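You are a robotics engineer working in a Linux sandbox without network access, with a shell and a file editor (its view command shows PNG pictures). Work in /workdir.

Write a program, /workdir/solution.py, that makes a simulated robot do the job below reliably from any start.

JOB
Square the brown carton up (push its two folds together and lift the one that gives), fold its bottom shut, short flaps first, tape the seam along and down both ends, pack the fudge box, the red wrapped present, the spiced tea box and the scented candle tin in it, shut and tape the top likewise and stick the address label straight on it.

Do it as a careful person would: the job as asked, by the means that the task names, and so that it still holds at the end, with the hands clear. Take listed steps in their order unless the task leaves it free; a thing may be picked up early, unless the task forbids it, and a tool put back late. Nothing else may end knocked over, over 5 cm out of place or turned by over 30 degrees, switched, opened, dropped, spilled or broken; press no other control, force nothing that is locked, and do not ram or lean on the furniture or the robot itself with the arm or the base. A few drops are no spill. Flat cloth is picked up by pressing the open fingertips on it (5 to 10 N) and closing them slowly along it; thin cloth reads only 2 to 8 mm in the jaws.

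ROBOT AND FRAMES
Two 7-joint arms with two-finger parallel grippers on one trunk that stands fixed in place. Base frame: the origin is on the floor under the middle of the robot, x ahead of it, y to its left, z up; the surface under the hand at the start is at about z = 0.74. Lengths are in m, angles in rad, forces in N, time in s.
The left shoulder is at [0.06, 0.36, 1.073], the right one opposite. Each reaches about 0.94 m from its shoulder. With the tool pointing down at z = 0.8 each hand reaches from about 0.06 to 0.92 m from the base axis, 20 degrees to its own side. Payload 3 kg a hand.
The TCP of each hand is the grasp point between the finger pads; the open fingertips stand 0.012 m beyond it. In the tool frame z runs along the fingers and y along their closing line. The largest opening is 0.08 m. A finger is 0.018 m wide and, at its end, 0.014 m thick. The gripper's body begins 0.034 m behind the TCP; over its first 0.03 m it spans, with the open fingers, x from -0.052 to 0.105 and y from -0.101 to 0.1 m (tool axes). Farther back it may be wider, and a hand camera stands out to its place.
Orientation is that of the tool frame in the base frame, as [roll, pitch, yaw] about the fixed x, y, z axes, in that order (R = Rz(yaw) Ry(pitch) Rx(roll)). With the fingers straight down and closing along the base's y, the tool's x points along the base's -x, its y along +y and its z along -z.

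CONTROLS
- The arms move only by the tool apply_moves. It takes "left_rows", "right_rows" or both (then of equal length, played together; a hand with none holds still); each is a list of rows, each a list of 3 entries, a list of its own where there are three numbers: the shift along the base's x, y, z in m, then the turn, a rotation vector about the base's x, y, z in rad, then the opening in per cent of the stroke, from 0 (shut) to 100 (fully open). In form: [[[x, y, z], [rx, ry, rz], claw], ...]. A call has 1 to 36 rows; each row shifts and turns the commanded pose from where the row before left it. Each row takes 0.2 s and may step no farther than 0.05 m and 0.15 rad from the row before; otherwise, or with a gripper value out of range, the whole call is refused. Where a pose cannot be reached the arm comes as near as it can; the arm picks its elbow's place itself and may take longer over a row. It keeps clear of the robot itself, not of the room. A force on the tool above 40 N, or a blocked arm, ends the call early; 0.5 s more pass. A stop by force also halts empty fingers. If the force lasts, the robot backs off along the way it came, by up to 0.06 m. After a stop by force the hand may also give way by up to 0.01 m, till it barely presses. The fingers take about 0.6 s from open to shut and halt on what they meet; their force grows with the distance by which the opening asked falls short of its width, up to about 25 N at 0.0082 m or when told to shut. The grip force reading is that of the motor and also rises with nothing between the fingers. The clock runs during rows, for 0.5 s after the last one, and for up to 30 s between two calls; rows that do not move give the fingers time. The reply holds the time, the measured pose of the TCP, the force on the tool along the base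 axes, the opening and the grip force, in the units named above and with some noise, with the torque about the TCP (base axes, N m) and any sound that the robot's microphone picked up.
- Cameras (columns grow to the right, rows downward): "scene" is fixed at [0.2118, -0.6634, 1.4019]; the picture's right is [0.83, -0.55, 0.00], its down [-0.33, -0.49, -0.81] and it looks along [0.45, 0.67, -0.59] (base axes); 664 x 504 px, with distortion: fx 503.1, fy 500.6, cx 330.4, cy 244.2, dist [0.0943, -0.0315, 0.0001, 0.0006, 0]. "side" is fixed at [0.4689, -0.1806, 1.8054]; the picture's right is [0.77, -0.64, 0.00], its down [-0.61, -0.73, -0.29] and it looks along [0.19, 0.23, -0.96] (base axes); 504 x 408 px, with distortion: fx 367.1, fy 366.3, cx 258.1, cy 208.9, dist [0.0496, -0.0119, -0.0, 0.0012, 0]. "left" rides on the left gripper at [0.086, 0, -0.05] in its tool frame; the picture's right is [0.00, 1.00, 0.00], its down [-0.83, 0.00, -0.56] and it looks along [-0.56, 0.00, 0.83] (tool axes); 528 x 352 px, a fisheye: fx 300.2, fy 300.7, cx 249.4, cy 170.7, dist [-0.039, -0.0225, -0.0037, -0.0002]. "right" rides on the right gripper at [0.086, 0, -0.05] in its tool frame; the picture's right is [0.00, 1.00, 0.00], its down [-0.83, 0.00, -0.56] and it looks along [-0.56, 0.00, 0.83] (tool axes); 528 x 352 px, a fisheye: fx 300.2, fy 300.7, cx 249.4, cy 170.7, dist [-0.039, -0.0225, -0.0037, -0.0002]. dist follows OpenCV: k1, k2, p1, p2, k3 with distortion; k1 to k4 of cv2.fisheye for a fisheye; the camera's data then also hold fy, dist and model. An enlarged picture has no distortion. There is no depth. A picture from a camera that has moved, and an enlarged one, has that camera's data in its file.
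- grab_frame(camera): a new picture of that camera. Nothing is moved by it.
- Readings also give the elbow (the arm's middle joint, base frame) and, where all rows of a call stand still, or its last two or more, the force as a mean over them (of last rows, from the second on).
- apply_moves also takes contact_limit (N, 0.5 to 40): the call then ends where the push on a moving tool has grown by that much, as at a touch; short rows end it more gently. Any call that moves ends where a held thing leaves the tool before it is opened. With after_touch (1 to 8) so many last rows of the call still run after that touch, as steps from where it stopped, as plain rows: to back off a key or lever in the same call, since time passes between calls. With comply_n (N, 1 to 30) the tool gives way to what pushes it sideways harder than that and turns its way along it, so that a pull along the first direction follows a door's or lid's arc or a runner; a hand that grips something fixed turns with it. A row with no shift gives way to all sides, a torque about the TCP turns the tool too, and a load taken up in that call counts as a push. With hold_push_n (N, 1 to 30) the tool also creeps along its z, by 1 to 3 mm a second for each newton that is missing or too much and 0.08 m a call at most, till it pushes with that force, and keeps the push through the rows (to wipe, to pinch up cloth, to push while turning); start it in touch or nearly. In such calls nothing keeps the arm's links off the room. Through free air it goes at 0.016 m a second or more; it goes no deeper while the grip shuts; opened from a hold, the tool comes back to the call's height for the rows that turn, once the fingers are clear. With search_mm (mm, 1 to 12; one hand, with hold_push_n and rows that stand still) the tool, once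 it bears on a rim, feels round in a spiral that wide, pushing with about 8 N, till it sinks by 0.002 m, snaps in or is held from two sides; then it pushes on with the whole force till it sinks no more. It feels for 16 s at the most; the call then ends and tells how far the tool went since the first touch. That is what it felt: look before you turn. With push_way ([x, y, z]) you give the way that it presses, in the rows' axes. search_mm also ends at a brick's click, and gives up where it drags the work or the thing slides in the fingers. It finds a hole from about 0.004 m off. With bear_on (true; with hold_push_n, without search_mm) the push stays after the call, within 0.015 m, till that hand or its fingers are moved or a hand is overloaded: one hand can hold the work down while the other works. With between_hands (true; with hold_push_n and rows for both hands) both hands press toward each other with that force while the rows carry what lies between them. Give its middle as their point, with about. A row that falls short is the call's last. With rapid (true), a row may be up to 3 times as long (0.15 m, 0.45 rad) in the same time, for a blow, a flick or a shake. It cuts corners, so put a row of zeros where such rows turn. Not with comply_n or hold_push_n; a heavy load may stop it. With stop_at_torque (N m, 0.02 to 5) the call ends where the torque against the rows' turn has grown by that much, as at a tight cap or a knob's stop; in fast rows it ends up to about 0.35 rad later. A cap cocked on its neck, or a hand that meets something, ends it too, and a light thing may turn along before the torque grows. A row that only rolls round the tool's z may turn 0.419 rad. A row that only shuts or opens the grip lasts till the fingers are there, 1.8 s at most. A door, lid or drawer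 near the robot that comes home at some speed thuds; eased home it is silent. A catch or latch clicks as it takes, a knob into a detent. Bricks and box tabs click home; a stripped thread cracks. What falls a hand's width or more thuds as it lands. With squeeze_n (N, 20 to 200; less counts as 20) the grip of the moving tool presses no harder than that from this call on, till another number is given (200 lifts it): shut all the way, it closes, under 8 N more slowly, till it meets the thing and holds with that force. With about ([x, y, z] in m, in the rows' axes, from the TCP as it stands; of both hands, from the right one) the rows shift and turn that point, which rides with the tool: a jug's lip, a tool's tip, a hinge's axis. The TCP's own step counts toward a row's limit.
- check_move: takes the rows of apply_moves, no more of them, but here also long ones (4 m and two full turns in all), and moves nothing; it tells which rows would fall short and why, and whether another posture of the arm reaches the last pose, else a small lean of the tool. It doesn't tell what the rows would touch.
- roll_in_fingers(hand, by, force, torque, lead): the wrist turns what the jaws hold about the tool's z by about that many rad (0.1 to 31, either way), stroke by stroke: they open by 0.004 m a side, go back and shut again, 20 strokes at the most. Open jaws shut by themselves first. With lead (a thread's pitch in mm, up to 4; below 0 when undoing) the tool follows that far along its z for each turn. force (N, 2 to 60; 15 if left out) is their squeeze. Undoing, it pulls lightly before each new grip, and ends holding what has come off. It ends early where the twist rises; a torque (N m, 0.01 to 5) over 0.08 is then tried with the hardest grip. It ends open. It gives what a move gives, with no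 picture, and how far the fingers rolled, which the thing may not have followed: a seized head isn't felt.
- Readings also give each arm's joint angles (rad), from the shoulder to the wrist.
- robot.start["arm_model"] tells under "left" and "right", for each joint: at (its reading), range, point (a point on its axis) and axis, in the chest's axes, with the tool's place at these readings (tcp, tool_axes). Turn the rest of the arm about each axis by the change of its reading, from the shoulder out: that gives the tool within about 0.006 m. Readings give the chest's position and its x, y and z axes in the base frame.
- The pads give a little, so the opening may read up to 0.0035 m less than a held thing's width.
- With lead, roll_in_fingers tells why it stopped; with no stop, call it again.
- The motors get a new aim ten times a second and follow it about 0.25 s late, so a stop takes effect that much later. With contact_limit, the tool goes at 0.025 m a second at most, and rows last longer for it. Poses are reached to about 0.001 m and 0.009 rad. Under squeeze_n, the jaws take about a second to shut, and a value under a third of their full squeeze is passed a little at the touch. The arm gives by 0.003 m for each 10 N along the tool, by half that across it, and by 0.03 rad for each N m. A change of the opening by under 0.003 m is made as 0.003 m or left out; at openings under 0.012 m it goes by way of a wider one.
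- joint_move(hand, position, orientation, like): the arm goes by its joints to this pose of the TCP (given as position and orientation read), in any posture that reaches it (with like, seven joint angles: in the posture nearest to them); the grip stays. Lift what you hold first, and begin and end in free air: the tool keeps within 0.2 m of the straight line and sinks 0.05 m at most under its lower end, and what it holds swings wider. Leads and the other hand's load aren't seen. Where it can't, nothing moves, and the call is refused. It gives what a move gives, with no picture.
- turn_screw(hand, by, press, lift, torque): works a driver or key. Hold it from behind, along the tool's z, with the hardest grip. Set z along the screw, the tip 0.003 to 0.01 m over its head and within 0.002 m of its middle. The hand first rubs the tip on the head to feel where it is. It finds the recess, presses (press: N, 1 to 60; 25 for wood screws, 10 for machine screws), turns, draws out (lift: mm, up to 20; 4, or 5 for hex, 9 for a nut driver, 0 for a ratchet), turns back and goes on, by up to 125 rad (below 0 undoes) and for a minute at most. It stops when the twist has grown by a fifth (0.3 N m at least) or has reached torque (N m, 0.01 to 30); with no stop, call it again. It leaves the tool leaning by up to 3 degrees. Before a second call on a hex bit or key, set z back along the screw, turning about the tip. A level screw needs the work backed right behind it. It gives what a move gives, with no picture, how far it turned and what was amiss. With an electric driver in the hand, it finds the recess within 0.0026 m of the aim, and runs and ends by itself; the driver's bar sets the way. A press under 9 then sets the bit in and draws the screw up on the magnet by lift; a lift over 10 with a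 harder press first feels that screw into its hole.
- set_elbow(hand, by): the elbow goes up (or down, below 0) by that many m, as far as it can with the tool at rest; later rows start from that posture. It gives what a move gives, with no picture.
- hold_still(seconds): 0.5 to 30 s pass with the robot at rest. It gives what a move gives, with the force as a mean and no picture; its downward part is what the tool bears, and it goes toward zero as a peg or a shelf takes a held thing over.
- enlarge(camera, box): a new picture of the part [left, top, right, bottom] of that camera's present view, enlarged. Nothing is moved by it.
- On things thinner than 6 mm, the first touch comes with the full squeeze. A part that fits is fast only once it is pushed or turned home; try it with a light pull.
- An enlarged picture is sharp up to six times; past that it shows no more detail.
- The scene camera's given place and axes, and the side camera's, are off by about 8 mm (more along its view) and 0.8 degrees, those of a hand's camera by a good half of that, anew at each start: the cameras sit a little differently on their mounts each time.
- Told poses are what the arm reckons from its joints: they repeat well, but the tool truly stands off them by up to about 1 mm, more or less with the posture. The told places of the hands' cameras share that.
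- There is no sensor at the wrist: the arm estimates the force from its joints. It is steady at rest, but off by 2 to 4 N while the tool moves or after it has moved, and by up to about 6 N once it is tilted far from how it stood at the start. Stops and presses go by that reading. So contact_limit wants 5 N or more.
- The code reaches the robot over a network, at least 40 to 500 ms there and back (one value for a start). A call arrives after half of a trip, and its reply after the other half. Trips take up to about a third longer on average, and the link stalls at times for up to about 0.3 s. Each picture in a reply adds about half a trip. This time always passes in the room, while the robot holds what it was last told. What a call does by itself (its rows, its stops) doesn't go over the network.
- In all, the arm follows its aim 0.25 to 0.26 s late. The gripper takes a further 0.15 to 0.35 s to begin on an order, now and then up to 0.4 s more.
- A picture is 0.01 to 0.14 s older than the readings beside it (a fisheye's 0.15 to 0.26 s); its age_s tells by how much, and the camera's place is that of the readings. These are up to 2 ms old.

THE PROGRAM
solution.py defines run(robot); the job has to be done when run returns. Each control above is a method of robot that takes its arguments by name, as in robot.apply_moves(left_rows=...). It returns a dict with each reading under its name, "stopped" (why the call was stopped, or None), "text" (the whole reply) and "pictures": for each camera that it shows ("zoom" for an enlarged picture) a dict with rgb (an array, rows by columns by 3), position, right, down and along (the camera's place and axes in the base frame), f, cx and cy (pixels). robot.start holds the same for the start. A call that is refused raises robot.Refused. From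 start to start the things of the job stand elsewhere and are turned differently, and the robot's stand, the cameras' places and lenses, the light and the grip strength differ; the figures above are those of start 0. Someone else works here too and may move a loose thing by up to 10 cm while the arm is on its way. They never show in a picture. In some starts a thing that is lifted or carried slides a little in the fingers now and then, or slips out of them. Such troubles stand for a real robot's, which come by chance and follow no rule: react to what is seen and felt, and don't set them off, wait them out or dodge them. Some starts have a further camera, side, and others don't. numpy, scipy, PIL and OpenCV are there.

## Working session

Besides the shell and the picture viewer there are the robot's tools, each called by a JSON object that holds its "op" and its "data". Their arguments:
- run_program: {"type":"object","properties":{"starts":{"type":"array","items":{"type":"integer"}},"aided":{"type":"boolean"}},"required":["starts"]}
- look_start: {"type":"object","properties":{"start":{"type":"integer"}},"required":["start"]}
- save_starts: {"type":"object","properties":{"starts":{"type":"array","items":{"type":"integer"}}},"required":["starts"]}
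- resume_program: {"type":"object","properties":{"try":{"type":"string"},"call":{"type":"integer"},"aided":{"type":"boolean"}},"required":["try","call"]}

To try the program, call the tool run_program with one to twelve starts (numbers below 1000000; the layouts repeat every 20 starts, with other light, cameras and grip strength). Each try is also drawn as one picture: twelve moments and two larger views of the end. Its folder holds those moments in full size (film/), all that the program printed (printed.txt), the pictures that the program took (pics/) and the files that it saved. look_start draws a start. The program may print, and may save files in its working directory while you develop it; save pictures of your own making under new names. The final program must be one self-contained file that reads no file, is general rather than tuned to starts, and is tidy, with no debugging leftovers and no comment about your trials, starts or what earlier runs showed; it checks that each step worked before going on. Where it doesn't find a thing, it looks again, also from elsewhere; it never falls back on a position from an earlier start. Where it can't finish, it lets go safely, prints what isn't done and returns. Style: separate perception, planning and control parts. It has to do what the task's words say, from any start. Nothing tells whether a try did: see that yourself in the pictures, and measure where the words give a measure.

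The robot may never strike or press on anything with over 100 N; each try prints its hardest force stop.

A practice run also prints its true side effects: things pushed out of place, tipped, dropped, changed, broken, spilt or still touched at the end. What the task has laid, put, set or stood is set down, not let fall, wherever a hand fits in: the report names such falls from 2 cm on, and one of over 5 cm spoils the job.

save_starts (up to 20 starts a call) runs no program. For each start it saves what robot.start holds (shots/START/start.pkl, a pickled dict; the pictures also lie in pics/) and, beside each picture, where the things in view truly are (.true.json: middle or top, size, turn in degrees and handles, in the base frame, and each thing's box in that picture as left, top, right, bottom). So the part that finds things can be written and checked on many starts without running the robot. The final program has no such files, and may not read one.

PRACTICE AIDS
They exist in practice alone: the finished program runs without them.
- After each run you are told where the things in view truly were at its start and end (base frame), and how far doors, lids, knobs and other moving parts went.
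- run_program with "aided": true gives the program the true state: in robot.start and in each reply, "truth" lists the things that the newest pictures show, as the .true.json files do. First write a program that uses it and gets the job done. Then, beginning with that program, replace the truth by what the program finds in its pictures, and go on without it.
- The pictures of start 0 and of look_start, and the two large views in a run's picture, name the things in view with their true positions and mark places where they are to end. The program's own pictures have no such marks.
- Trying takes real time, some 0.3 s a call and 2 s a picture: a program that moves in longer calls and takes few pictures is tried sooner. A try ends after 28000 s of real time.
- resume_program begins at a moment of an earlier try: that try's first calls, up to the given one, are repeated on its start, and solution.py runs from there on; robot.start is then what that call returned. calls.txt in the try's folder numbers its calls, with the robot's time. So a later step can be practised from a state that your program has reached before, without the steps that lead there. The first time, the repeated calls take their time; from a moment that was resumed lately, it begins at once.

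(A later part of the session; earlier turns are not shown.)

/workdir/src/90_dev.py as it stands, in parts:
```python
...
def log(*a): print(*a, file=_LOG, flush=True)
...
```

```bash
cd /workdir; for s in 0 2 3 5 6 11; do echo "== $s"; grep -h "out of reach," runs/068_start$s/log.txt | sed -e 's/ L\[.*| / /; s/C\[.* \(left\|right\) hand out/\1 out/; s/approached as far as the arm can//' | cut -c1-230; grep EXC runs/068_start$s/log.txt | cut -c1-200; done; grep elbow runs/068_start0/log.txt | cut -c1-150 | head -40
```

```text
== 0
27 t74 elbow left [0.142, 0.319, 1.3869] [0.142, 0.319, 1.3869] left hand out of reach, : row 1
28 t75 elbow right [0.0429, -0.34, 1.3989] [0.0429, -0.34, 1.3989] right hand out of reach, : row 1
37 t98 elbow left [0.154, 0.3169, 1.383] [0.154, 0.3169, 1.383] left hand out of reach, : row 1
38 t99 elbow right [0.0779, -0.3389, 1.398] [0.0779, -0.3389, 1.398] right hand out of reach, : row 1
45 t114 elbow left [0.1531, 0.3171, 1.3831] [0.1531, 0.318, 1.3831] left hand out of reach, : row 1
46 t115 elbow right [0.077, -0.3389, 1.3982] [0.077, -0.3389, 1.3982] right hand out of reach, : row 1
55 t135 elbow left [0.15, 0.3158, 1.3838] [0.151, 0.3161, 1.3841] left hand out of reach, : row 1
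56 t137 elbow right [0.0752, -0.3361, 1.398] [0.0752, -0.3361, 1.398] right hand out of reach, : row 1
82 t209 elbow left [0.3501, 0.469, 1.1768] [0.278, 0.32, 1.3129] left hand out of reach, : row 1
88 t223 elbow left [0.3061, 0.259, 1.2622] [0.3061, 0.259, 1.2622] left hand out of reach, : row 1
108 t276 elbow left [0.1441, 0.3111, 1.385] [0.1441, 0.3111, 1.385] left hand out of reach, : row 1
109 t277 elbow right [0.083, -0.3461, 1.3991] [0.083, -0.3461, 1.3991] right hand out of reach, : row 1
123 t312 elbow left [0.1409, 0.3091, 1.385] [0.1409, 0.3091, 1.385] left hand out of reach, : row 1
124 t313 elbow right [0.0731, -0.3409, 1.3991] [0.0731, -0.3409, 1.3991] right hand out of reach, : row 1
133 t341 elbow left [0.1412, 0.307, 1.3851] [0.1412, 0.307, 1.3851] left hand out of reach, : row 1
134 t342 elbow right [0.0768, -0.3471, 1.399] [0.0768, -0.3471, 1.399] right hand out of reach, : row 1
198 t469 elbow left [0.141, 0.3091, 1.3848] [0.141, 0.3091, 1.3848] left hand out of reach, : row 1
199 t471 elbow right [0.0779, -0.3478, 1.3991] [0.0779, -0.3478, 1.3991] right hand out of reach, : row 1
208 t494 elbow left [0.1439, 0.3089, 1.3849] [0.1439, 0.3089, 1.3849] left hand out of reach, : row 1
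209 t495 elbow right [0.0729, -0.3411, 1.3989] [0.0729, -0.3411, 1.3989] right hand out of reach, : row 1
237 t572 elbow left [0.3601, 0.4741, 1.1353] [0.2741, 0.2591, 1.2978] left hand out of reach, : row 1
243 t587 elbow left [0.2889, 0.2071, 1.2479] [0.2889, 0.2071, 1.2479] left hand out of reach, : row 1
264 t643 elbow left [0.1371, 0.3061, 1.3859] [0.1371, 0.3061, 1.3859] left hand out of reach, : row 1
265 t644 elbow right [0.0879, -0.3652, 1.3979] [0.0879, -0.3652, 1.3979] right hand out of reach, : row 1
283 t690 stick_label:733 left out of reach, : row 3 (row 3: the arm would meet the other arm; short by 0.015 m and 0.0 rad)
EXC Trouble('a pose was out of reach') [('play', 813), ('stick_label', 733), ('travel', 474), ('move', 425)]
== 2
26 t61 elbow left [0.1288, 0.311, 1.389] [0.1292, 0.3109, 1.3881] left hand out of reach, : row 1
27 t62 elbow right [0.032, -0.3261, 1.3969] [0.032, -0.3261, 1.3969] right hand out of reach, : row 1
37 t82 elbow left [0.156, 0.318, 1.3821] [0.156, 0.318, 1.3821] left hand out of reach, : row 1
38 t82 elbow right [0.0771, -0.3319, 1.398] [0.0771, -0.3319, 1.398] right hand out of reach, : row 1
44 t94 elbow left [0.1499, 0.3182, 1.384] [0.1499, 0.3182, 1.384] left hand out of reach, : row 1
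45 t95 elbow right [0.073, -0.3271, 1.398] [0.073, -0.3271, 1.398] right hand out of reach, : row 1
52 t109 elbow left [0.1469, 0.317, 1.3849] [0.1469, 0.317, 1.3849] left hand out of reach, : row 1
53 t110 elbow right [0.0719, -0.327, 1.398] [0.0719, -0.327, 1.398] right hand out of reach, : row 1
80 t174 elbow left [0.35, 0.4711, 1.175] [0.26, 0.2871, 1.3199] left hand out of reach, : row 1
86 t186 elbow left [0.2909, 0.23, 1.2642] [0.2908, 0.2311, 1.265] left hand out of reach, : row 1
106 t230 elbow left [0.1428, 0.307, 1.3839] [0.1428, 0.307, 1.3839] left hand out of reach, : row 1
107 t231 elbow right [0.0849, -0.3491, 1.3979] [0.0849, -0.3491, 1.3979] right hand out of reach, : row 1
121 t260 elbow left [0.1381, 0.305, 1.385] [0.1381, 0.305, 1.385] left hand out of reach, : row 1
122 t261 elbow right [0.0731, -0.3429, 1.399] [0.0739, -0.3429, 1.3989] right hand out of reach, : row 1
132 t287 elbow left [0.1378, 0.304, 1.385] [0.1378, 0.304, 1.385] left hand out of reach, : row 1
133 t288 elbow right [0.0751, -0.347, 1.3991] [0.0751, -0.347, 1.3991] right hand out of reach, : row 1
199 t393 elbow left [0.1391, 0.3069, 1.385] [0.1391, 0.3069, 1.385] left hand out of reach, : row 1
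200 t394 elbow right [0.074, -0.348, 1.399] [0.074, -0.348, 1.399] right hand out of reach, : row 1
208 t412 elbow left [0.138, 0.3079, 1.3859] [0.138, 0.3079, 1.3859] left hand out of reach, : row 1
209 t413 elbow right [0.072, -0.34, 1.399] [0.072, -0.34, 1.399] right hand out of reach, : row 1
237 t478 elbow left [0.3581, 0.4749, 1.141] [0.2959, 0.309, 1.293] left hand out of reach, : row 1
243 t491 elbow left [0.308, 0.242, 1.2501] [0.308, 0.242, 1.2501] left hand out of reach, : row 1
263 t539 elbow left [0.135, 0.3102, 1.3869] [0.135, 0.3102, 1.3869] left hand out of reach, : row 1
264 t540 elbow right [0.0881, -0.3892, 1.3969] [0.0881, -0.3892, 1.3969] right hand out of reach, : row 1
281 t574 stick_label:733 left out of reach, : row 3 (row 3: the arm would meet the other arm; short by 0.016 m and 0.0 rad)
EXC Trouble('a pose was out of reach') [('play', 813), ('stick_label', 733), ('travel', 474), ('move', 425)]
== 3
27 t69 elbow left [0.124, 0.3089, 1.3892] [0.124, 0.3089, 1.3892] left hand out of reach, : row 1
28 t70 elbow right [0.033, -0.331, 1.397] [0.033, -0.331, 1.397] right hand out of reach, : row 1
37 t92 elbow left [0.1519, 0.3182, 1.3841] [0.1519, 0.3182, 1.3841] left hand out of reach, : row 1
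38 t93 elbow right [0.077, -0.3351, 1.398] [0.077, -0.3351, 1.398] right hand out of reach, : row 1
44 t106 elbow left [0.1501, 0.319, 1.3839] [0.1501, 0.319, 1.3839] left hand out of reach, : row 1
45 t108 elbow right [0.0739, -0.334, 1.3982] [0.0739, -0.334, 1.3982] right hand out of reach, : row 1
53 t126 elbow left [0.15, 0.318, 1.384] [0.15, 0.318, 1.384] left hand out of reach, : row 1
54 t127 elbow right [0.0719, -0.329, 1.3978] [0.0719, -0.329, 1.3978] right hand out of reach, : row 1
81 t197 elbow left [0.3509, 0.472, 1.171] [0.2741, 0.3129, 1.315] left hand out of reach, : row 1
87 t211 elbow left [0.304, 0.2531, 1.2622] [0.3039, 0.2539, 1.263] left hand out of reach, : row 1
107 t263 elbow left [0.1469, 0.3091, 1.3838] [0.1459, 0.3092, 1.3839] left hand out of reach, : row 1
108 t264 elbow right [0.085, -0.352, 1.398] [0.085, -0.352, 1.398] right hand out of reach, : row 1
123 t297 elbow left [0.14, 0.308, 1.385] [0.14, 0.308, 1.385] left hand out of reach, : row 1
124 t298 elbow right [0.0763, -0.346, 1.399] [0.0763, -0.346, 1.399] right hand out of reach, : row 1
133 t324 elbow left [0.1411, 0.3061, 1.385] [0.1411, 0.3061, 1.385] left hand out of reach, : row 1
134 t325 elbow right [0.077, -0.348, 1.3989] [0.077, -0.348, 1.3989] right hand out of reach, : row 1
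199 t447 elbow left [0.1409, 0.3079, 1.3852] [0.1409, 0.3079, 1.3852] left hand out of reach, : row 1
200 t448 elbow right [0.0759, -0.3489, 1.3989] [0.0759, -0.3489, 1.3989] right hand out of reach, : row 1
209 t470 elbow left [0.1389, 0.3088, 1.386] [0.1389, 0.3088, 1.386] left hand out of reach, : row 1
210 t471 elbow right [0.073, -0.3439, 1.399] [0.073, -0.3439, 1.399] right hand out of reach, : row 1
237 t544 elbow left [0.359, 0.475, 1.1342] [0.282, 0.277, 1.2969] left hand out of reach, : row 1
243 t558 elbow left [0.297, 0.2199, 1.2479] [0.2969, 0.22, 1.2491] left hand out of reach, : row 1
263 t611 elbow left [0.1371, 0.3068, 1.386] [0.1371, 0.3068, 1.386] left hand out of reach, : row 1
264 t612 elbow right [0.086, -0.3723, 1.398] [0.086, -0.3723, 1.398] right hand out of reach, : row 1
281 t652 stick_label:733 left out of reach, : row 3 (row 3: the arm would meet the other arm; short by 0.014 m and 0.0 rad)
EXC Trouble('a pose was out of reach') [('play', 813), ('stick_label', 733), ('travel', 474), ('move', 425)]
== 5
27 t62 elbow left [0.134, 0.3141, 1.3879] [0.134, 0.3141, 1.3879] left hand out of reach, : row 1
28 t63 elbow right [0.034, -0.319, 1.3962] [0.034, -0.319, 1.3962] right hand out of reach, : row 1
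37 t82 elbow left [0.2111, 0.3811, 1.362] [0.1809, 0.351, 1.3758] left hand out of reach, : row 1
38 t83 elbow right [0.074, -0.326, 1.3979] [0.074, -0.326, 1.3979] right hand out of reach, : row 1
45 t95 elbow left [0.1791, 0.3499, 1.377] [0.1629, 0.33, 1.3822] left hand out of reach, : row 1
46 t96 elbow right [0.071, -0.3211, 1.3971] [0.071, -0.3211, 1.3971] right hand out of reach, : row 1
53 t111 elbow left [0.16, 0.3279, 1.3821] [0.16, 0.3279, 1.3821] left hand out of reach, : row 1
54 t112 elbow right [0.0711, -0.3221, 1.3972] [0.0711, -0.3221, 1.3972] right hand out of reach, : row 1
80 t175 elbow left [0.349, 0.475, 1.1731] [0.272, 0.315, 1.317] left hand out of reach, : row 1
86 t187 elbow left [0.3031, 0.255, 1.264] [0.3028, 0.2561, 1.265] left hand out of reach, : row 1
105 t232 elbow left [0.144, 0.3101, 1.3851] [0.143, 0.3101, 1.385] left hand out of reach, : row 1
106 t233 elbow right [0.0889, -0.3702, 1.3981] [0.0889, -0.3702, 1.3981] right hand out of reach, : row 1
119 t261 elbow left [0.141, 0.308, 1.3848] [0.141, 0.308, 1.3848] left hand out of reach, : row 1
120 t262 elbow right [0.0821, -0.366, 1.399] [0.0821, -0.366, 1.399] right hand out of reach, : row 1
130 t288 elbow left [0.1389, 0.3071, 1.386] [0.1389, 0.3071, 1.386] left hand out of reach, : row 1
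131 t289 elbow right [0.083, -0.3721, 1.399] [0.083, -0.3721, 1.399] right hand out of reach, : row 1
196 t392 elbow left [0.141, 0.3091, 1.385] [0.141, 0.3091, 1.385] left hand out of reach, : row 1
197 t393 elbow right [0.083, -0.373, 1.399] [0.083, -0.373, 1.399] right hand out of reach, : row 1
198 t398 fold_short_flaps:577 left out of reach, : row 17 (row 17: the arm would meet the other arm; short by 0.011 m and 0.052 rad)
EXC Trouble('a pose was out of reach') [('play', 813), ('close_top', 709), ('shut_and_tape', 646), ('fold_short_flaps', 577), ('travel', 474), ('move', 425)]
== 6
26 t64 elbow left [0.134, 0.314, 1.3877] [0.134, 0.314, 1.3877] left hand out of reach, : row 1
27 t65 elbow right [0.0381, -0.334, 1.398] [0.0381, -0.334, 1.398] right hand out of reach, : row 1
36 t85 elbow left [0.1581, 0.3239, 1.382] [0.1581, 0.3239, 1.382] left hand out of reach, : row 1
37 t86 elbow right [0.078, -0.336, 1.3978] [0.078, -0.336, 1.3978] right hand out of reach, : row 1
44 t99 elbow left [0.1528, 0.3231, 1.3837] [0.1528, 0.3231, 1.3837] left hand out of reach, : row 1
45 t100 elbow right [0.0731, -0.3321, 1.398] [0.0731, -0.3321, 1.398] right hand out of reach, : row 1
52 t115 elbow left [0.1519, 0.323, 1.3841] [0.1519, 0.323, 1.3841] left hand out of reach, : row 1
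53 t116 elbow right [0.0709, -0.33, 1.398] [0.0709, -0.33, 1.398] right hand out of reach, : row 1
80 t182 elbow left [0.3468, 0.4739, 1.1801] [0.263, 0.3069, 1.3232] left hand out of reach, : row 1
86 t195 elbow left [0.2939, 0.2492, 1.2718] [0.2939, 0.2492, 1.2718] left hand out of reach, : row 1
105 t243 elbow left [0.1449, 0.3082, 1.384] [0.1449, 0.3082, 1.384] left hand out of reach, : row 1
106 t244 elbow right [0.0979, -0.405, 1.3941] [0.0979, -0.405, 1.3941] right hand out of reach, : row 1
120 t274 elbow left [0.143, 0.31, 1.3852] [0.143, 0.31, 1.3852] left hand out of reach, : row 1
121 t276 elbow right [0.0782, -0.0678, 1.219] [0.062, -0.3, 1.394] right hand out of reach, : row 1
125 t292 spread:570 right out of reach, : row 8 (row 8: joint 1 at its end (1 is at the shoulder); short by 0.011 m and 0.0 rad)
EXC Trouble('a pose was out of reach') [('play', 813), ('open_top', 684), ('spread', 570), ('move', 425)]
== 11
26 t65 elbow left [0.126, 0.31, 1.389] [0.126, 0.31, 1.389] left hand out of reach, : row 1
27 t66 elbow right [0.0279, -0.3159, 1.395] [0.0279, -0.3159, 1.395] right hand out of reach, : row 1
37 t88 elbow left [0.2049, 0.377, 1.365] [0.1712, 0.3408, 1.3791] left hand out of reach, : row 1
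38 t89 elbow right [0.075, -0.324, 1.397] [0.075, -0.324, 1.397] right hand out of reach, : row 1
45 t102 elbow left [0.1691, 0.34, 1.3801] [0.1691, 0.34, 1.3801] left hand out of reach, : row 1
46 t103 elbow right [0.0719, -0.3211, 1.3967] [0.0719, -0.3211, 1.3967] right hand out of reach, : row 1
53 t118 elbow left [0.166, 0.3391, 1.381] [0.166, 0.3391, 1.381] left hand out of reach, : row 1
54 t119 elbow right [0.071, -0.3189, 1.3969] [0.071, -0.3189, 1.3969] right hand out of reach, : row 1
83 t190 elbow left [0.351, 0.4768, 1.1641] [0.2621, 0.291, 1.3199] left hand out of reach, : row 1
89 t203 elbow left [0.294, 0.2371, 1.2649] [0.2931, 0.2381, 1.2662] left hand out of reach, : row 1
108 t249 elbow left [0.1441, 0.3071, 1.3841] [0.1431, 0.3069, 1.3841] left hand out of reach, : row 1
109 t250 elbow right [0.08, -0.3349, 1.3979] [0.08, -0.3349, 1.3979] right hand out of reach, : row 1
123 t280 elbow left [0.1389, 0.306, 1.3849] [0.1389, 0.306, 1.3849] left hand out of reach, : row 1
124 t281 elbow right [0.068, -0.322, 1.3971] [0.068, -0.322, 1.3971] right hand out of reach, : row 1
133 t308 elbow left [0.138, 0.3039, 1.3851] [0.138, 0.3039, 1.3851] left hand out of reach, : row 1
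134 t309 elbow right [0.0669, -0.3219, 1.397] [0.0669, -0.3219, 1.397] right hand out of reach, : row 1
200 t423 elbow left [0.141, 0.3049, 1.3848] [0.141, 0.3049, 1.3848] left hand out of reach, : row 1
201 t424 elbow right [0.07, -0.324, 1.3971] [0.07, -0.324, 1.3971] right hand out of reach, : row 1
208 t443 elbow left [0.1409, 0.305, 1.385] [0.1409, 0.305, 1.385] left hand out of reach, : row 1
209 t444 elbow right [0.0689, -0.3251, 1.3981] [0.0689, -0.3251, 1.3981] right hand out of reach, : row 1
235 t511 elbow left [0.359, 0.47, 1.142] [0.2861, 0.281, 1.295] left hand out of reach, : row 1
241 t524 elbow left [0.301, 0.222, 1.245] [0.301, 0.222, 1.245] left hand out of reach, : row 1
262 t577 elbow left [0.1391, 0.3069, 1.3862] [0.1391, 0.3069, 1.3862] left hand out of reach, : row 1
263 t578 elbow right [0.0901, -0.3771, 1.3981] [0.0901, -0.3771, 1.3981] right hand out of reach, : row 1
280 t618 stick_label:733 left out of reach, : row 3 (row 3: the arm would meet the other arm; short by 0.017 m and 0.0 rad)
EXC Trouble('a pose was out of reach') [('play', 813), ('stick_label', 733), ('travel', 474), ('move', 425)]
27 t74 elbow left [0.142, 0.319, 1.3869] [0.142, 0.319, 1.3869] left hand out of reach, approached as far as the arm can: row 1
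28 t75 elbow right [0.0429, -0.34, 1.3989] [0.0429, -0.34, 1.3989] right hand out of reach, approached as far as the arm can: row 1
37 t98 elbow left [0.154, 0.3169, 1.383] [0.154, 0.3169, 1.383] left hand out of reach, approached as far as the arm can: row 1
38 t99 elbow right [0.0779, -0.3389, 1.398] [0.0779, -0.3389, 1.398] right hand out of reach, approached as far as the arm can: row 1
45 t114 elbow left [0.1531, 0.3171, 1.3831] [0.1531, 0.318, 1.3831] left hand out of reach, approached as far as the arm can: row 1
46 t115 elbow right [0.077, -0.3389, 1.3982] [0.077, -0.3389, 1.3982] right hand out of reach, approached as far as the arm can: row 1
55 t135 elbow left [0.15, 0.3158, 1.3838] [0.151, 0.3161, 1.3841] left hand out of reach, approached as far as the arm can: row 1
56 t137 elbow right [0.0752, -0.3361, 1.398] [0.0752, -0.3361, 1.398] right hand out of reach, approached as far as the arm can: row 1
82 t209 elbow left [0.3501, 0.469, 1.1768] [0.278, 0.32, 1.3129] left hand out of reach, approached as far as the arm can: row 1
88 t223 elbow left [0.3061, 0.259, 1.2622] [0.3061, 0.259, 1.2622] left hand out of reach, approached as far as the arm can: row 1
108 t276 elbow left [0.1441, 0.3111, 1.385] [0.1441, 0.3111, 1.385] left hand out of reach, approached as far as the arm can: row 1
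109 t277 elbow right [0.083, -0.3461, 1.3991] [0.083, -0.3461, 1.3991] right hand out of reach, approached as far as the arm can: row 1
123 t312 elbow left [0.1409, 0.3091, 1.385] [0.1409, 0.3091, 1.385] left hand out of reach, approached as far as the arm can: row 1
124 t313 elbow right [0.0731, -0.3409, 1.3991] [0.0731, -0.3409, 1.3991] right hand out of reach, approached as far as the arm can: row 1
133 t341 elbow left [0.1412, 0.307, 1.3851] [0.1412, 0.307, 1.3851] left hand out of reach, approached as far as the arm can: row 1
134 t342 elbow right [0.0768, -0.3471, 1.399] [0.0768, -0.3471, 1.399] right hand out of reach, approached as far as the arm can: row 1
198 t469 elbow left [0.141, 0.3091, 1.3848] [0.141, 0.3091, 1.3848] left hand out of reach, approached as far as the arm can: row 1
199 t471 elbow right [0.0779, -0.3478, 1.3991] [0.0779, -0.3478, 1.3991] right hand out of reach, approached as far as the arm can: row 1
208 t494 elbow left [0.1439, 0.3089, 1.3849] [0.1439, 0.3089, 1.3849] left hand out of reach, approached as far as the arm can: row 1
209 t495 elbow right [0.0729, -0.3411, 1.3989] [0.0729, -0.3411, 1.3989] right hand out of reach, approached as far as the arm can: row 1
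237 t572 elbow left [0.3601, 0.4741, 1.1353] [0.2741, 0.2591, 1.2978] left hand out of reach, approached as far as the arm can: row 1
243 t587 elbow left [0.2889, 0.2071, 1.2479] [0.2889, 0.2071, 1.2479] left hand out of reach, approached as far as the arm can: row 1
264 t643 elbow left [0.1371, 0.3061, 1.3859] [0.1371, 0.3061, 1.3859] left hand out of reach, approached as far as the arm can: row 1
265 t644 elbow right [0.0879, -0.3652, 1.3979] [0.0879, -0.3652, 1.3979] right hand out of reach, approached as far as the arm can: row 1
```

```bash
cd /workdir && ls view | head -30; ls view | wc -l; ls runs/068_start0/pics | head -8; ls runs/068_start0/pics | wc -l; grep grab_frame runs/068_start0/log.txt | awk '{print $1,$3,$4,$5}' | tr -d "[]'," | tr '\n' ';' | cut -c1-2500
```

```text
a.png
b.png
m.png
3
000_left.json
000_left.png
000_right.json
000_right.png
000_scene.json
000_scene.png
000_side.json
000_side.png
120
2 left look:509 find_flat:514;3 right look:509 find_flat:514;9 left look:509 find_flat:514;10 right look:509 find_flat:514;25 left look:509 find_carton:547;26 right look:509 find_carton:547;35 left look:509 find_carton:547;36 right look:509 find_carton:547;43 left look:509 find_carton:547;44 right look:509 find_carton:547;53 left look:509 find_carton:547;54 right look:509 find_carton:547;70 right look:509 shut_and_tape:649;72 right look:509 take_gun:607;103 left look:509 shut_and_tape:653;104 right look:509 shut_and_tape:653;106 left look:509 find_carton:547;107 right look:509 find_carton:547;121 left look:509 find_carton:547;122 right look:509 find_carton:547;131 left look:509 find_carton:547;132 right look:509 find_carton:547;136 left look:509 pack:689;137 right look:509 pack:689;139 left pack:692 <lambda>:748;144 left pack:700 <lambda>:748;149 left pack:705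 <lambda>:748;151 left look:509 pack:689;152 right look:509 pack:689;154 left pack:692 <lambda>:748;159 left pack:700 <lambda>:748;164 left pack:705 <lambda>:748;166 left look:509 pack:689;167 right look:509 pack:689;169 left pack:692 <lambda>:748;174 left pack:700 <lambda>:748;179 left pack:705 <lambda>:748;181 left look:509 pack:689;182 right look:509 pack:689;184 left pack:692 <lambda>:748;189 left pack:700 <lambda>:748;194 left pack:705 <lambda>:748;196 left look:509 find_carton:547;197 right look:509 find_carton:547;206 left look:509 find_carton:547;207 right look:509 find_carton:547;224 right look:509 shut_and_tape:649;226 right look:509 take_gun:607;258 left look:509 shut_and_tape:653;259 right look:509 shut_and_tape:653;262 left look:509 find_carton:547;263 right look:509 find_carton:547;267 left look:509 stick_label:715;268 right look:509 stick_label:715;271 left stick_label:719 C0.6;276 left stick_label:725 C0.6;
```

View /workdir/runs/068_start0/film.png

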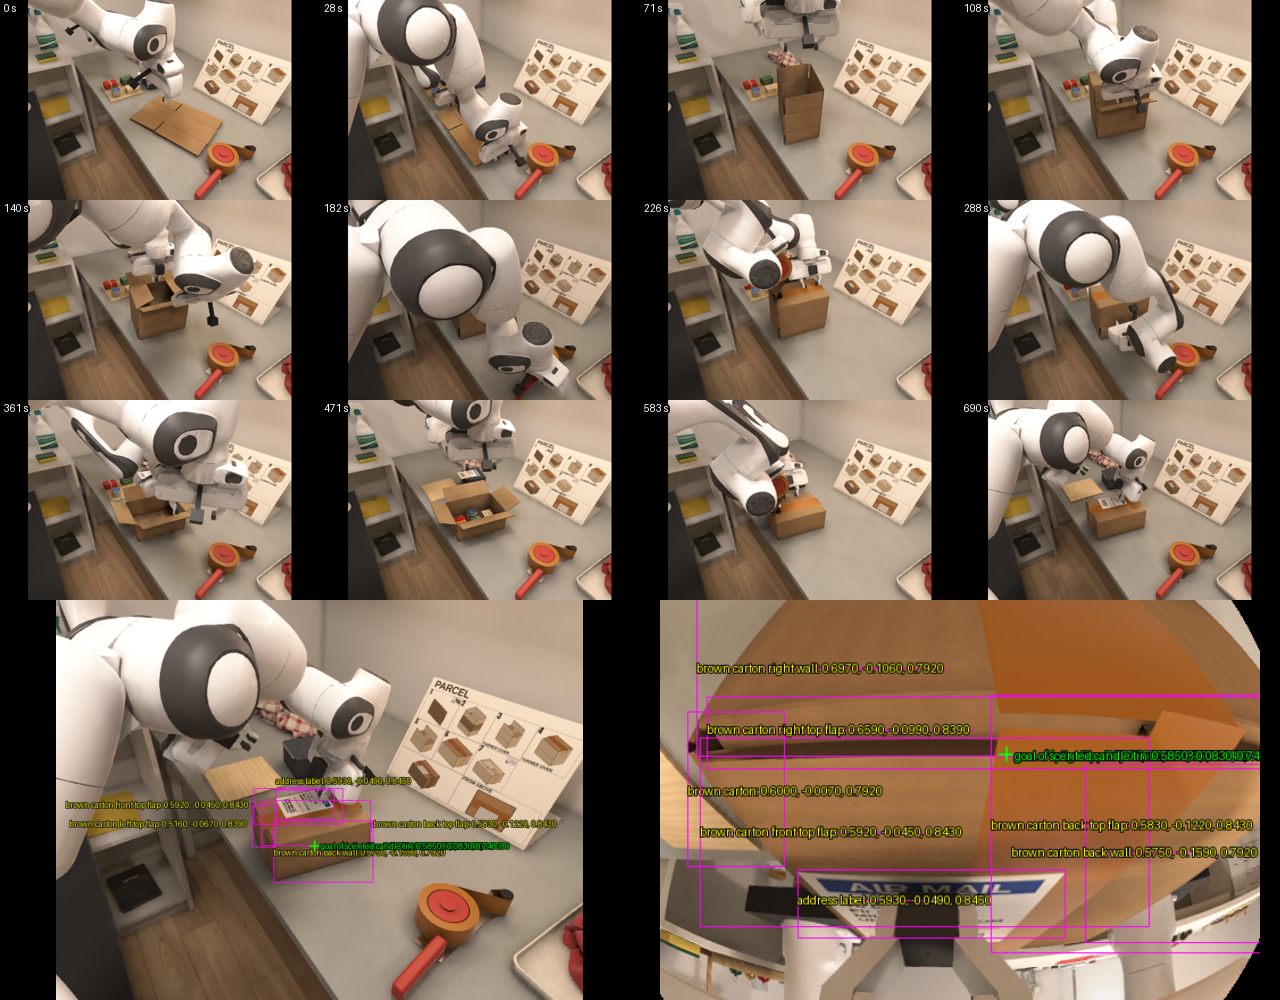

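```bash
cd /workdir && ls runs/068_start0/pics | sed -n '9,40p' | tr '\n' ' '; cat tools/mont.py | head -20; grep -h "tape:" runs/068_start{0,2,3,5,6,11}/log.txt | grep -v "hold_top" | sed -e 's/ L\[[^R]*R/ R/; s/|.*gun\[[^]]*\] / /; s/, /,/g; s/heard: //' | awk '{$2="";print}' | cut -c1-75 | grep -v ":63[01]\|:64[23]" | paste - - - | column -t -s$'\t' | cut -c1-210 | head -30
```

```text
002_left.json 002_left.png 003_right.json 003_right.png 011_left.json 011_left.png 012_right.json 012_right.png 033_left.json 033_left.png 034_right.json 034_right.png 046_left.json 046_left.png 047_right.json 047_right.png 056_left.json 056_left.png 057_right.json 057_right.png 069_left.json 069_left.png 070_right.json 070_right.png 090_right.json 090_right.png 092_right.json 092_right.png 130_left.json 130_left.png 131_right.json 131_right.png import sys, cv2, numpy as np
def montage(paths, out, cols=2, scale=1.0, labels=True):
    ims=[cv2.imread(p) for p in paths]
    ims=[cv2.resize(i,None,fx=scale,fy=scale,interpolation=cv2.INTER_CUBIC if scale>1 else cv2.INTER_AREA) for i in ims]
    h=max(i.shape[0] for i in ims); w=max(i.shape[1] for i in ims)
    rows=(len(ims)+cols-1)//cols
    M=np.zeros((rows*h,cols*w,3),np.uint8)
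    for k,i in enumerate(ims):
        i=i.copy()
        if labels:
            t='/'.join(paths[k].split('/')[-3:])[-34:]
            cv2.putText(i,t,(3,13),0,0.42,(0,0,0),3); cv2.putText(i,t,(3,13),0,0.42,(0,255,255),1)
        M[(k//cols)*h:(k//cols)*h+i.shape[0],(k%cols)*w:(k%cols)*w+i.shape[1]]=i
    cv2.imwrite(out,M)
if __name__=='__main__':
    montage(sys.argv[4:],sys.argv[1],int(sys.argv[2]),float(sys.argv[3]))bash: column: command not found
```

```bash
cd /workdir && cat > tools/pics.py <<'E'
"""pics.py rundir pattern : files of the pictures whose log line holds the pattern"""
import sys,glob,re
def pics(d,pat):
    f=sorted(p for p in glob.glob(d+'/pics/*.png') if not p.split('/')[-1].startswith('000_'))
    l=[x for x in open(d+'/log.txt') if ' grab_frame ' in x or ' enlarge ' in x]
    return [p for p,x in zip(f,l) if re.search(pat,x)]
if __name__=='__main__': print(' '.join(pics(sys.argv[1],sys.argv[2])))
E
python3 tools/mont.py view/m.png 4 0.62 $(for s in 0 2 3 11; do python3 tools/pics.py runs/068_start$s shut_and_tape:653; done); grep -h "tape:63[3-9]\|tape:64[01]" runs/068_start{0,2,3,11}/log.txt | grep -v "hold_top\|grab" | sed -e 's/ L\[[^R]*R/ R/; s/|.*gun\[[^]]*\] / /; s/, /,/g; s/heard: //; s/tape:6//; s/rip/r/g; s/ t[89][0-9]//' | awk '{$1="";$2="";print}' | paste - - - - - - - | tr -s ' \t' ' ' | cut -c1-330
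```

```text
 34 R[5,-3,-3] o23.9 q-0.65 g25 y-8.0 r 35 R[-1,-2,7] o22.1 q-0.17 g25 y-11.0 r,r 37 R[0,-3,8] o22.1 q-0.40 g25 y-11.0 r,r,r 39 R[-8,0,0] o22.3 q1.08 g25 y-11.0 r,r 40 R[-6,-2,-2] o22.9 q1.09 g25 y-12.0 r 41 R[-6,-3,1] o22.7 q0.65 g25 y-13.0 33 R[-1,-3,-3] o22.1 q0.23 g25 y-3.0
 34 R[2,-4,-1] o24.1 q-0.61 g25 y-5.0 r 35 R[-1,-2,8] o22.5 q-0.14 g25 y-10.0 r,r,r 37 R[-1,-2,7] o22.5 q-0.40 g25 y-10.0 r,r,r 39 R[-6,0,0] o22.3 q1.18 g25 y-10.0 r,r 40 R[-5,1,-1] o22.7 q1.03 g25 y-10.0 r,snap,r 41 R[-6,-1,-1] o22.3 q0.73 g25 y-10.0 34 R[8,0,-4] o23.6 q-1.17 g43 y-17.0 r
 35 R[2,2,5] o22.0 q-0.41 g43 y-12.0 r,r,r 37 R[4,1,7] o22.0 q-0.59 g43 y-12.0 r,r,r 39 R[-8,4,-4] o22.0 q1.08 g44 y-12.0 r,r 40 R[-7,3,-4] o22.0 q1.22 g44 y-12.0 r 41 R[-4,3,-2] o22.0 q0.77 g43 y-13.0 33 R[1,1,-4] o22.0 q0.20 g43 y-18.0 34 R[9,1,-4] o23.6 q-1.16 g43 y-16.0 r
 35 R[3,1,3] o22.0 q-0.35 g43 y-12.0 r,r,r 37 R[3,0,6] o22.0 q-0.34 g43 y-12.0 r,r,r 39 R[-4,3,-4] o22.0 q1.04 g43 y-12.0 r,r 40 R[-6,2,-3] o22.0 q1.02 g43 y-12.0 r,snap,r 41 R[-4,2,-2] o22.0 q0.72 g43 y-12.0 34 R[6,-2,-3] o23.6 q-1.48 g43 y-18.0 r 35 R[1,0,4] o22.0 q-0.44 g43 y-11.0 r,r,r
 37 R[-2,-2,6] o22.0 q-0.63 g43 y-11.0 r,r,r,r 39 R[-9,2,-3] o22.0 q0.85 g43 y-11.0 r 40 R[-10,2,-2] o22.0 q0.94 g43 y-11.0 r 41 R[-7,0,-3] o22.0 q0.51 g43 y-11.0 34 R[6,-1,-3] o23.6 q-1.27 g43 y-11.0 r 35 R[-1,-1,6] o22.0 q-0.52 g43 y-11.0 r,r,r 37 R[-1,0,7] o22.0 q-0.51 g43 y-11.0 r,r,r
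 39 R[-8,2,-4] o22.0 q0.84 g43 y-11.0 r,r 40 R[-8,0,-3] o22.0 q0.85 g43 y-11.0 r,snap,r 41 R[-6,0,-2] o22.0 q0.48 g42 y-11.0 r 33 R[0,2,-4] o21.9 q0.58 g42 y-16.0 34 R[7,1,-5] o23.4 q-1.12 g43 y-20.0 r 35 R[2,1,5] o21.9 q-0.11 g43 y-11.0 r,r,r 37 R[2,0,4] o21.9 q-0.08 g43 y-11.0 r,r,r
 39 R[-9,4,-4] o21.9 q1.21 g43 y-11.0 r 40 R[-9,3,-3] o22.2 q1.34 g43 y-11.0 r 41 R[-4,2,-3] o22.2 q0.84 g43 y-12.0 34 R[8,-2,-6] o23.4 q-1.01 g43 y-12.0 r 35 R[2,2,2] o21.9 q0.01 g43 y-12.0 r,r,r 37 R[2,2,4] o21.9 q-0.02 g43 y-12.0 r,r,r 39 R[-8,4,-4] o21.9 q1.25 g43 y-12.0 r,r
 40 R[-5,4,-4] o22.2 q1.12 g43 y-12.0 r,snap,r 41 R[-3,1,-5] o22.2 q0.59 g43 y-12.0 
```

View /workdir/view/m.png

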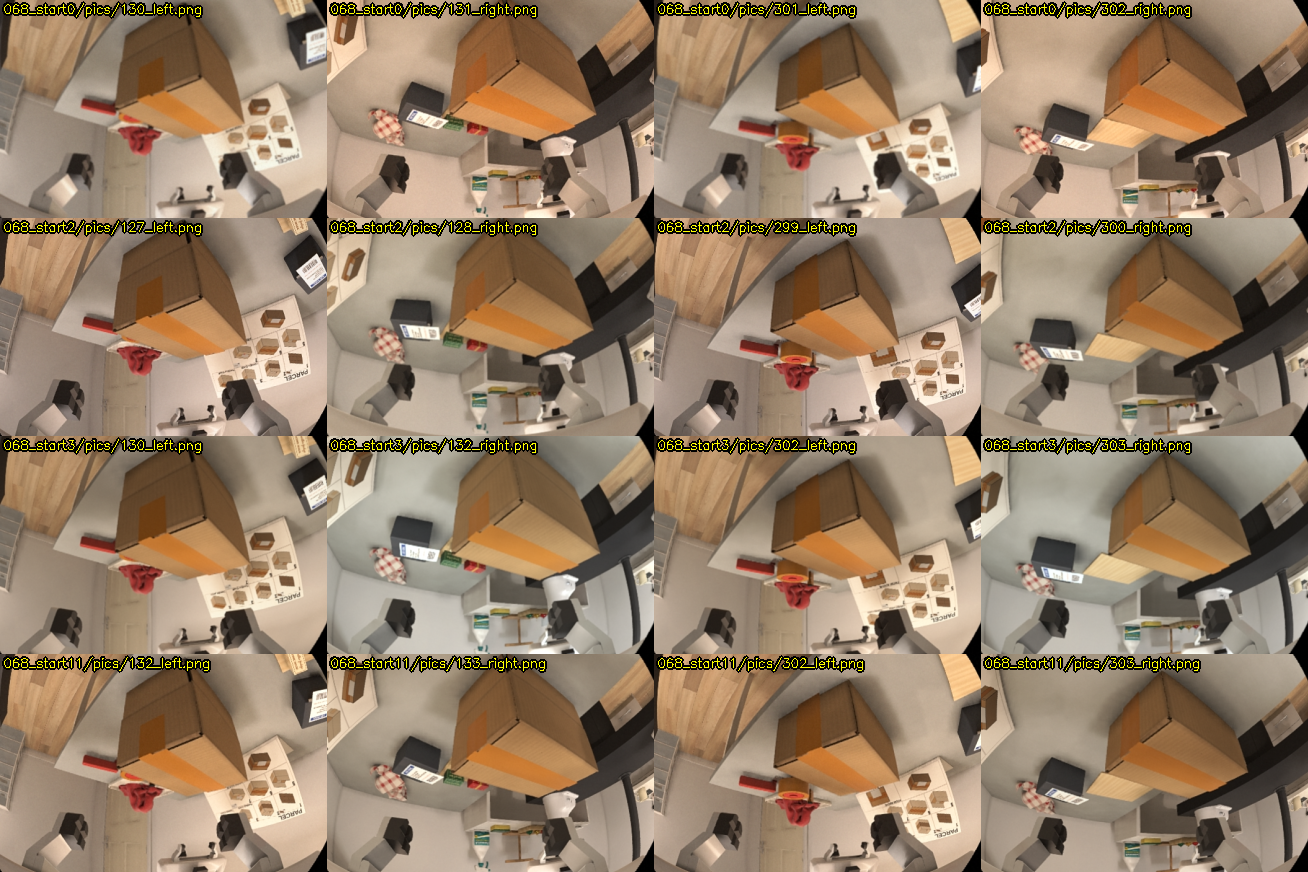

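```bash
cd /workdir && python3 tools/mont.py view/m.png 4 0.72 $(python3 tools/pics.py runs/068_start2 'find_flat|find_carton|shut_and_tape:649|take_gun' | cut -d' ' -f1,2,5-14,17-20,23,24); python3 tools/mont.py view/a.png 4 0.72 $(python3 tools/pics.py runs/068_start2 'left.*(pack|label)' | cut -d' ' -f1-4,10-19); cat runs/068_start2/pics/002_left.json; python3 -c "import cv2; print(cv2.__version__, hasattr(cv2,'SIFT_create'))"
```

```text
{"position": [0.5309, 0.074, 1.0884], "right": [0.9043, 0.4269, -0.0027], "down": [0.3173, -0.6682, 0.6729], "along": [0.2854, -0.6093, -0.7398], "f": 300.2, "cx": 249.4, "cy": 170.7, "fy": 300.7, "dist": [-0.039, -0.0225, -0.0037, -0.0002], "model": "fisheye", "age_s": 0.189}4.12.0 True
```

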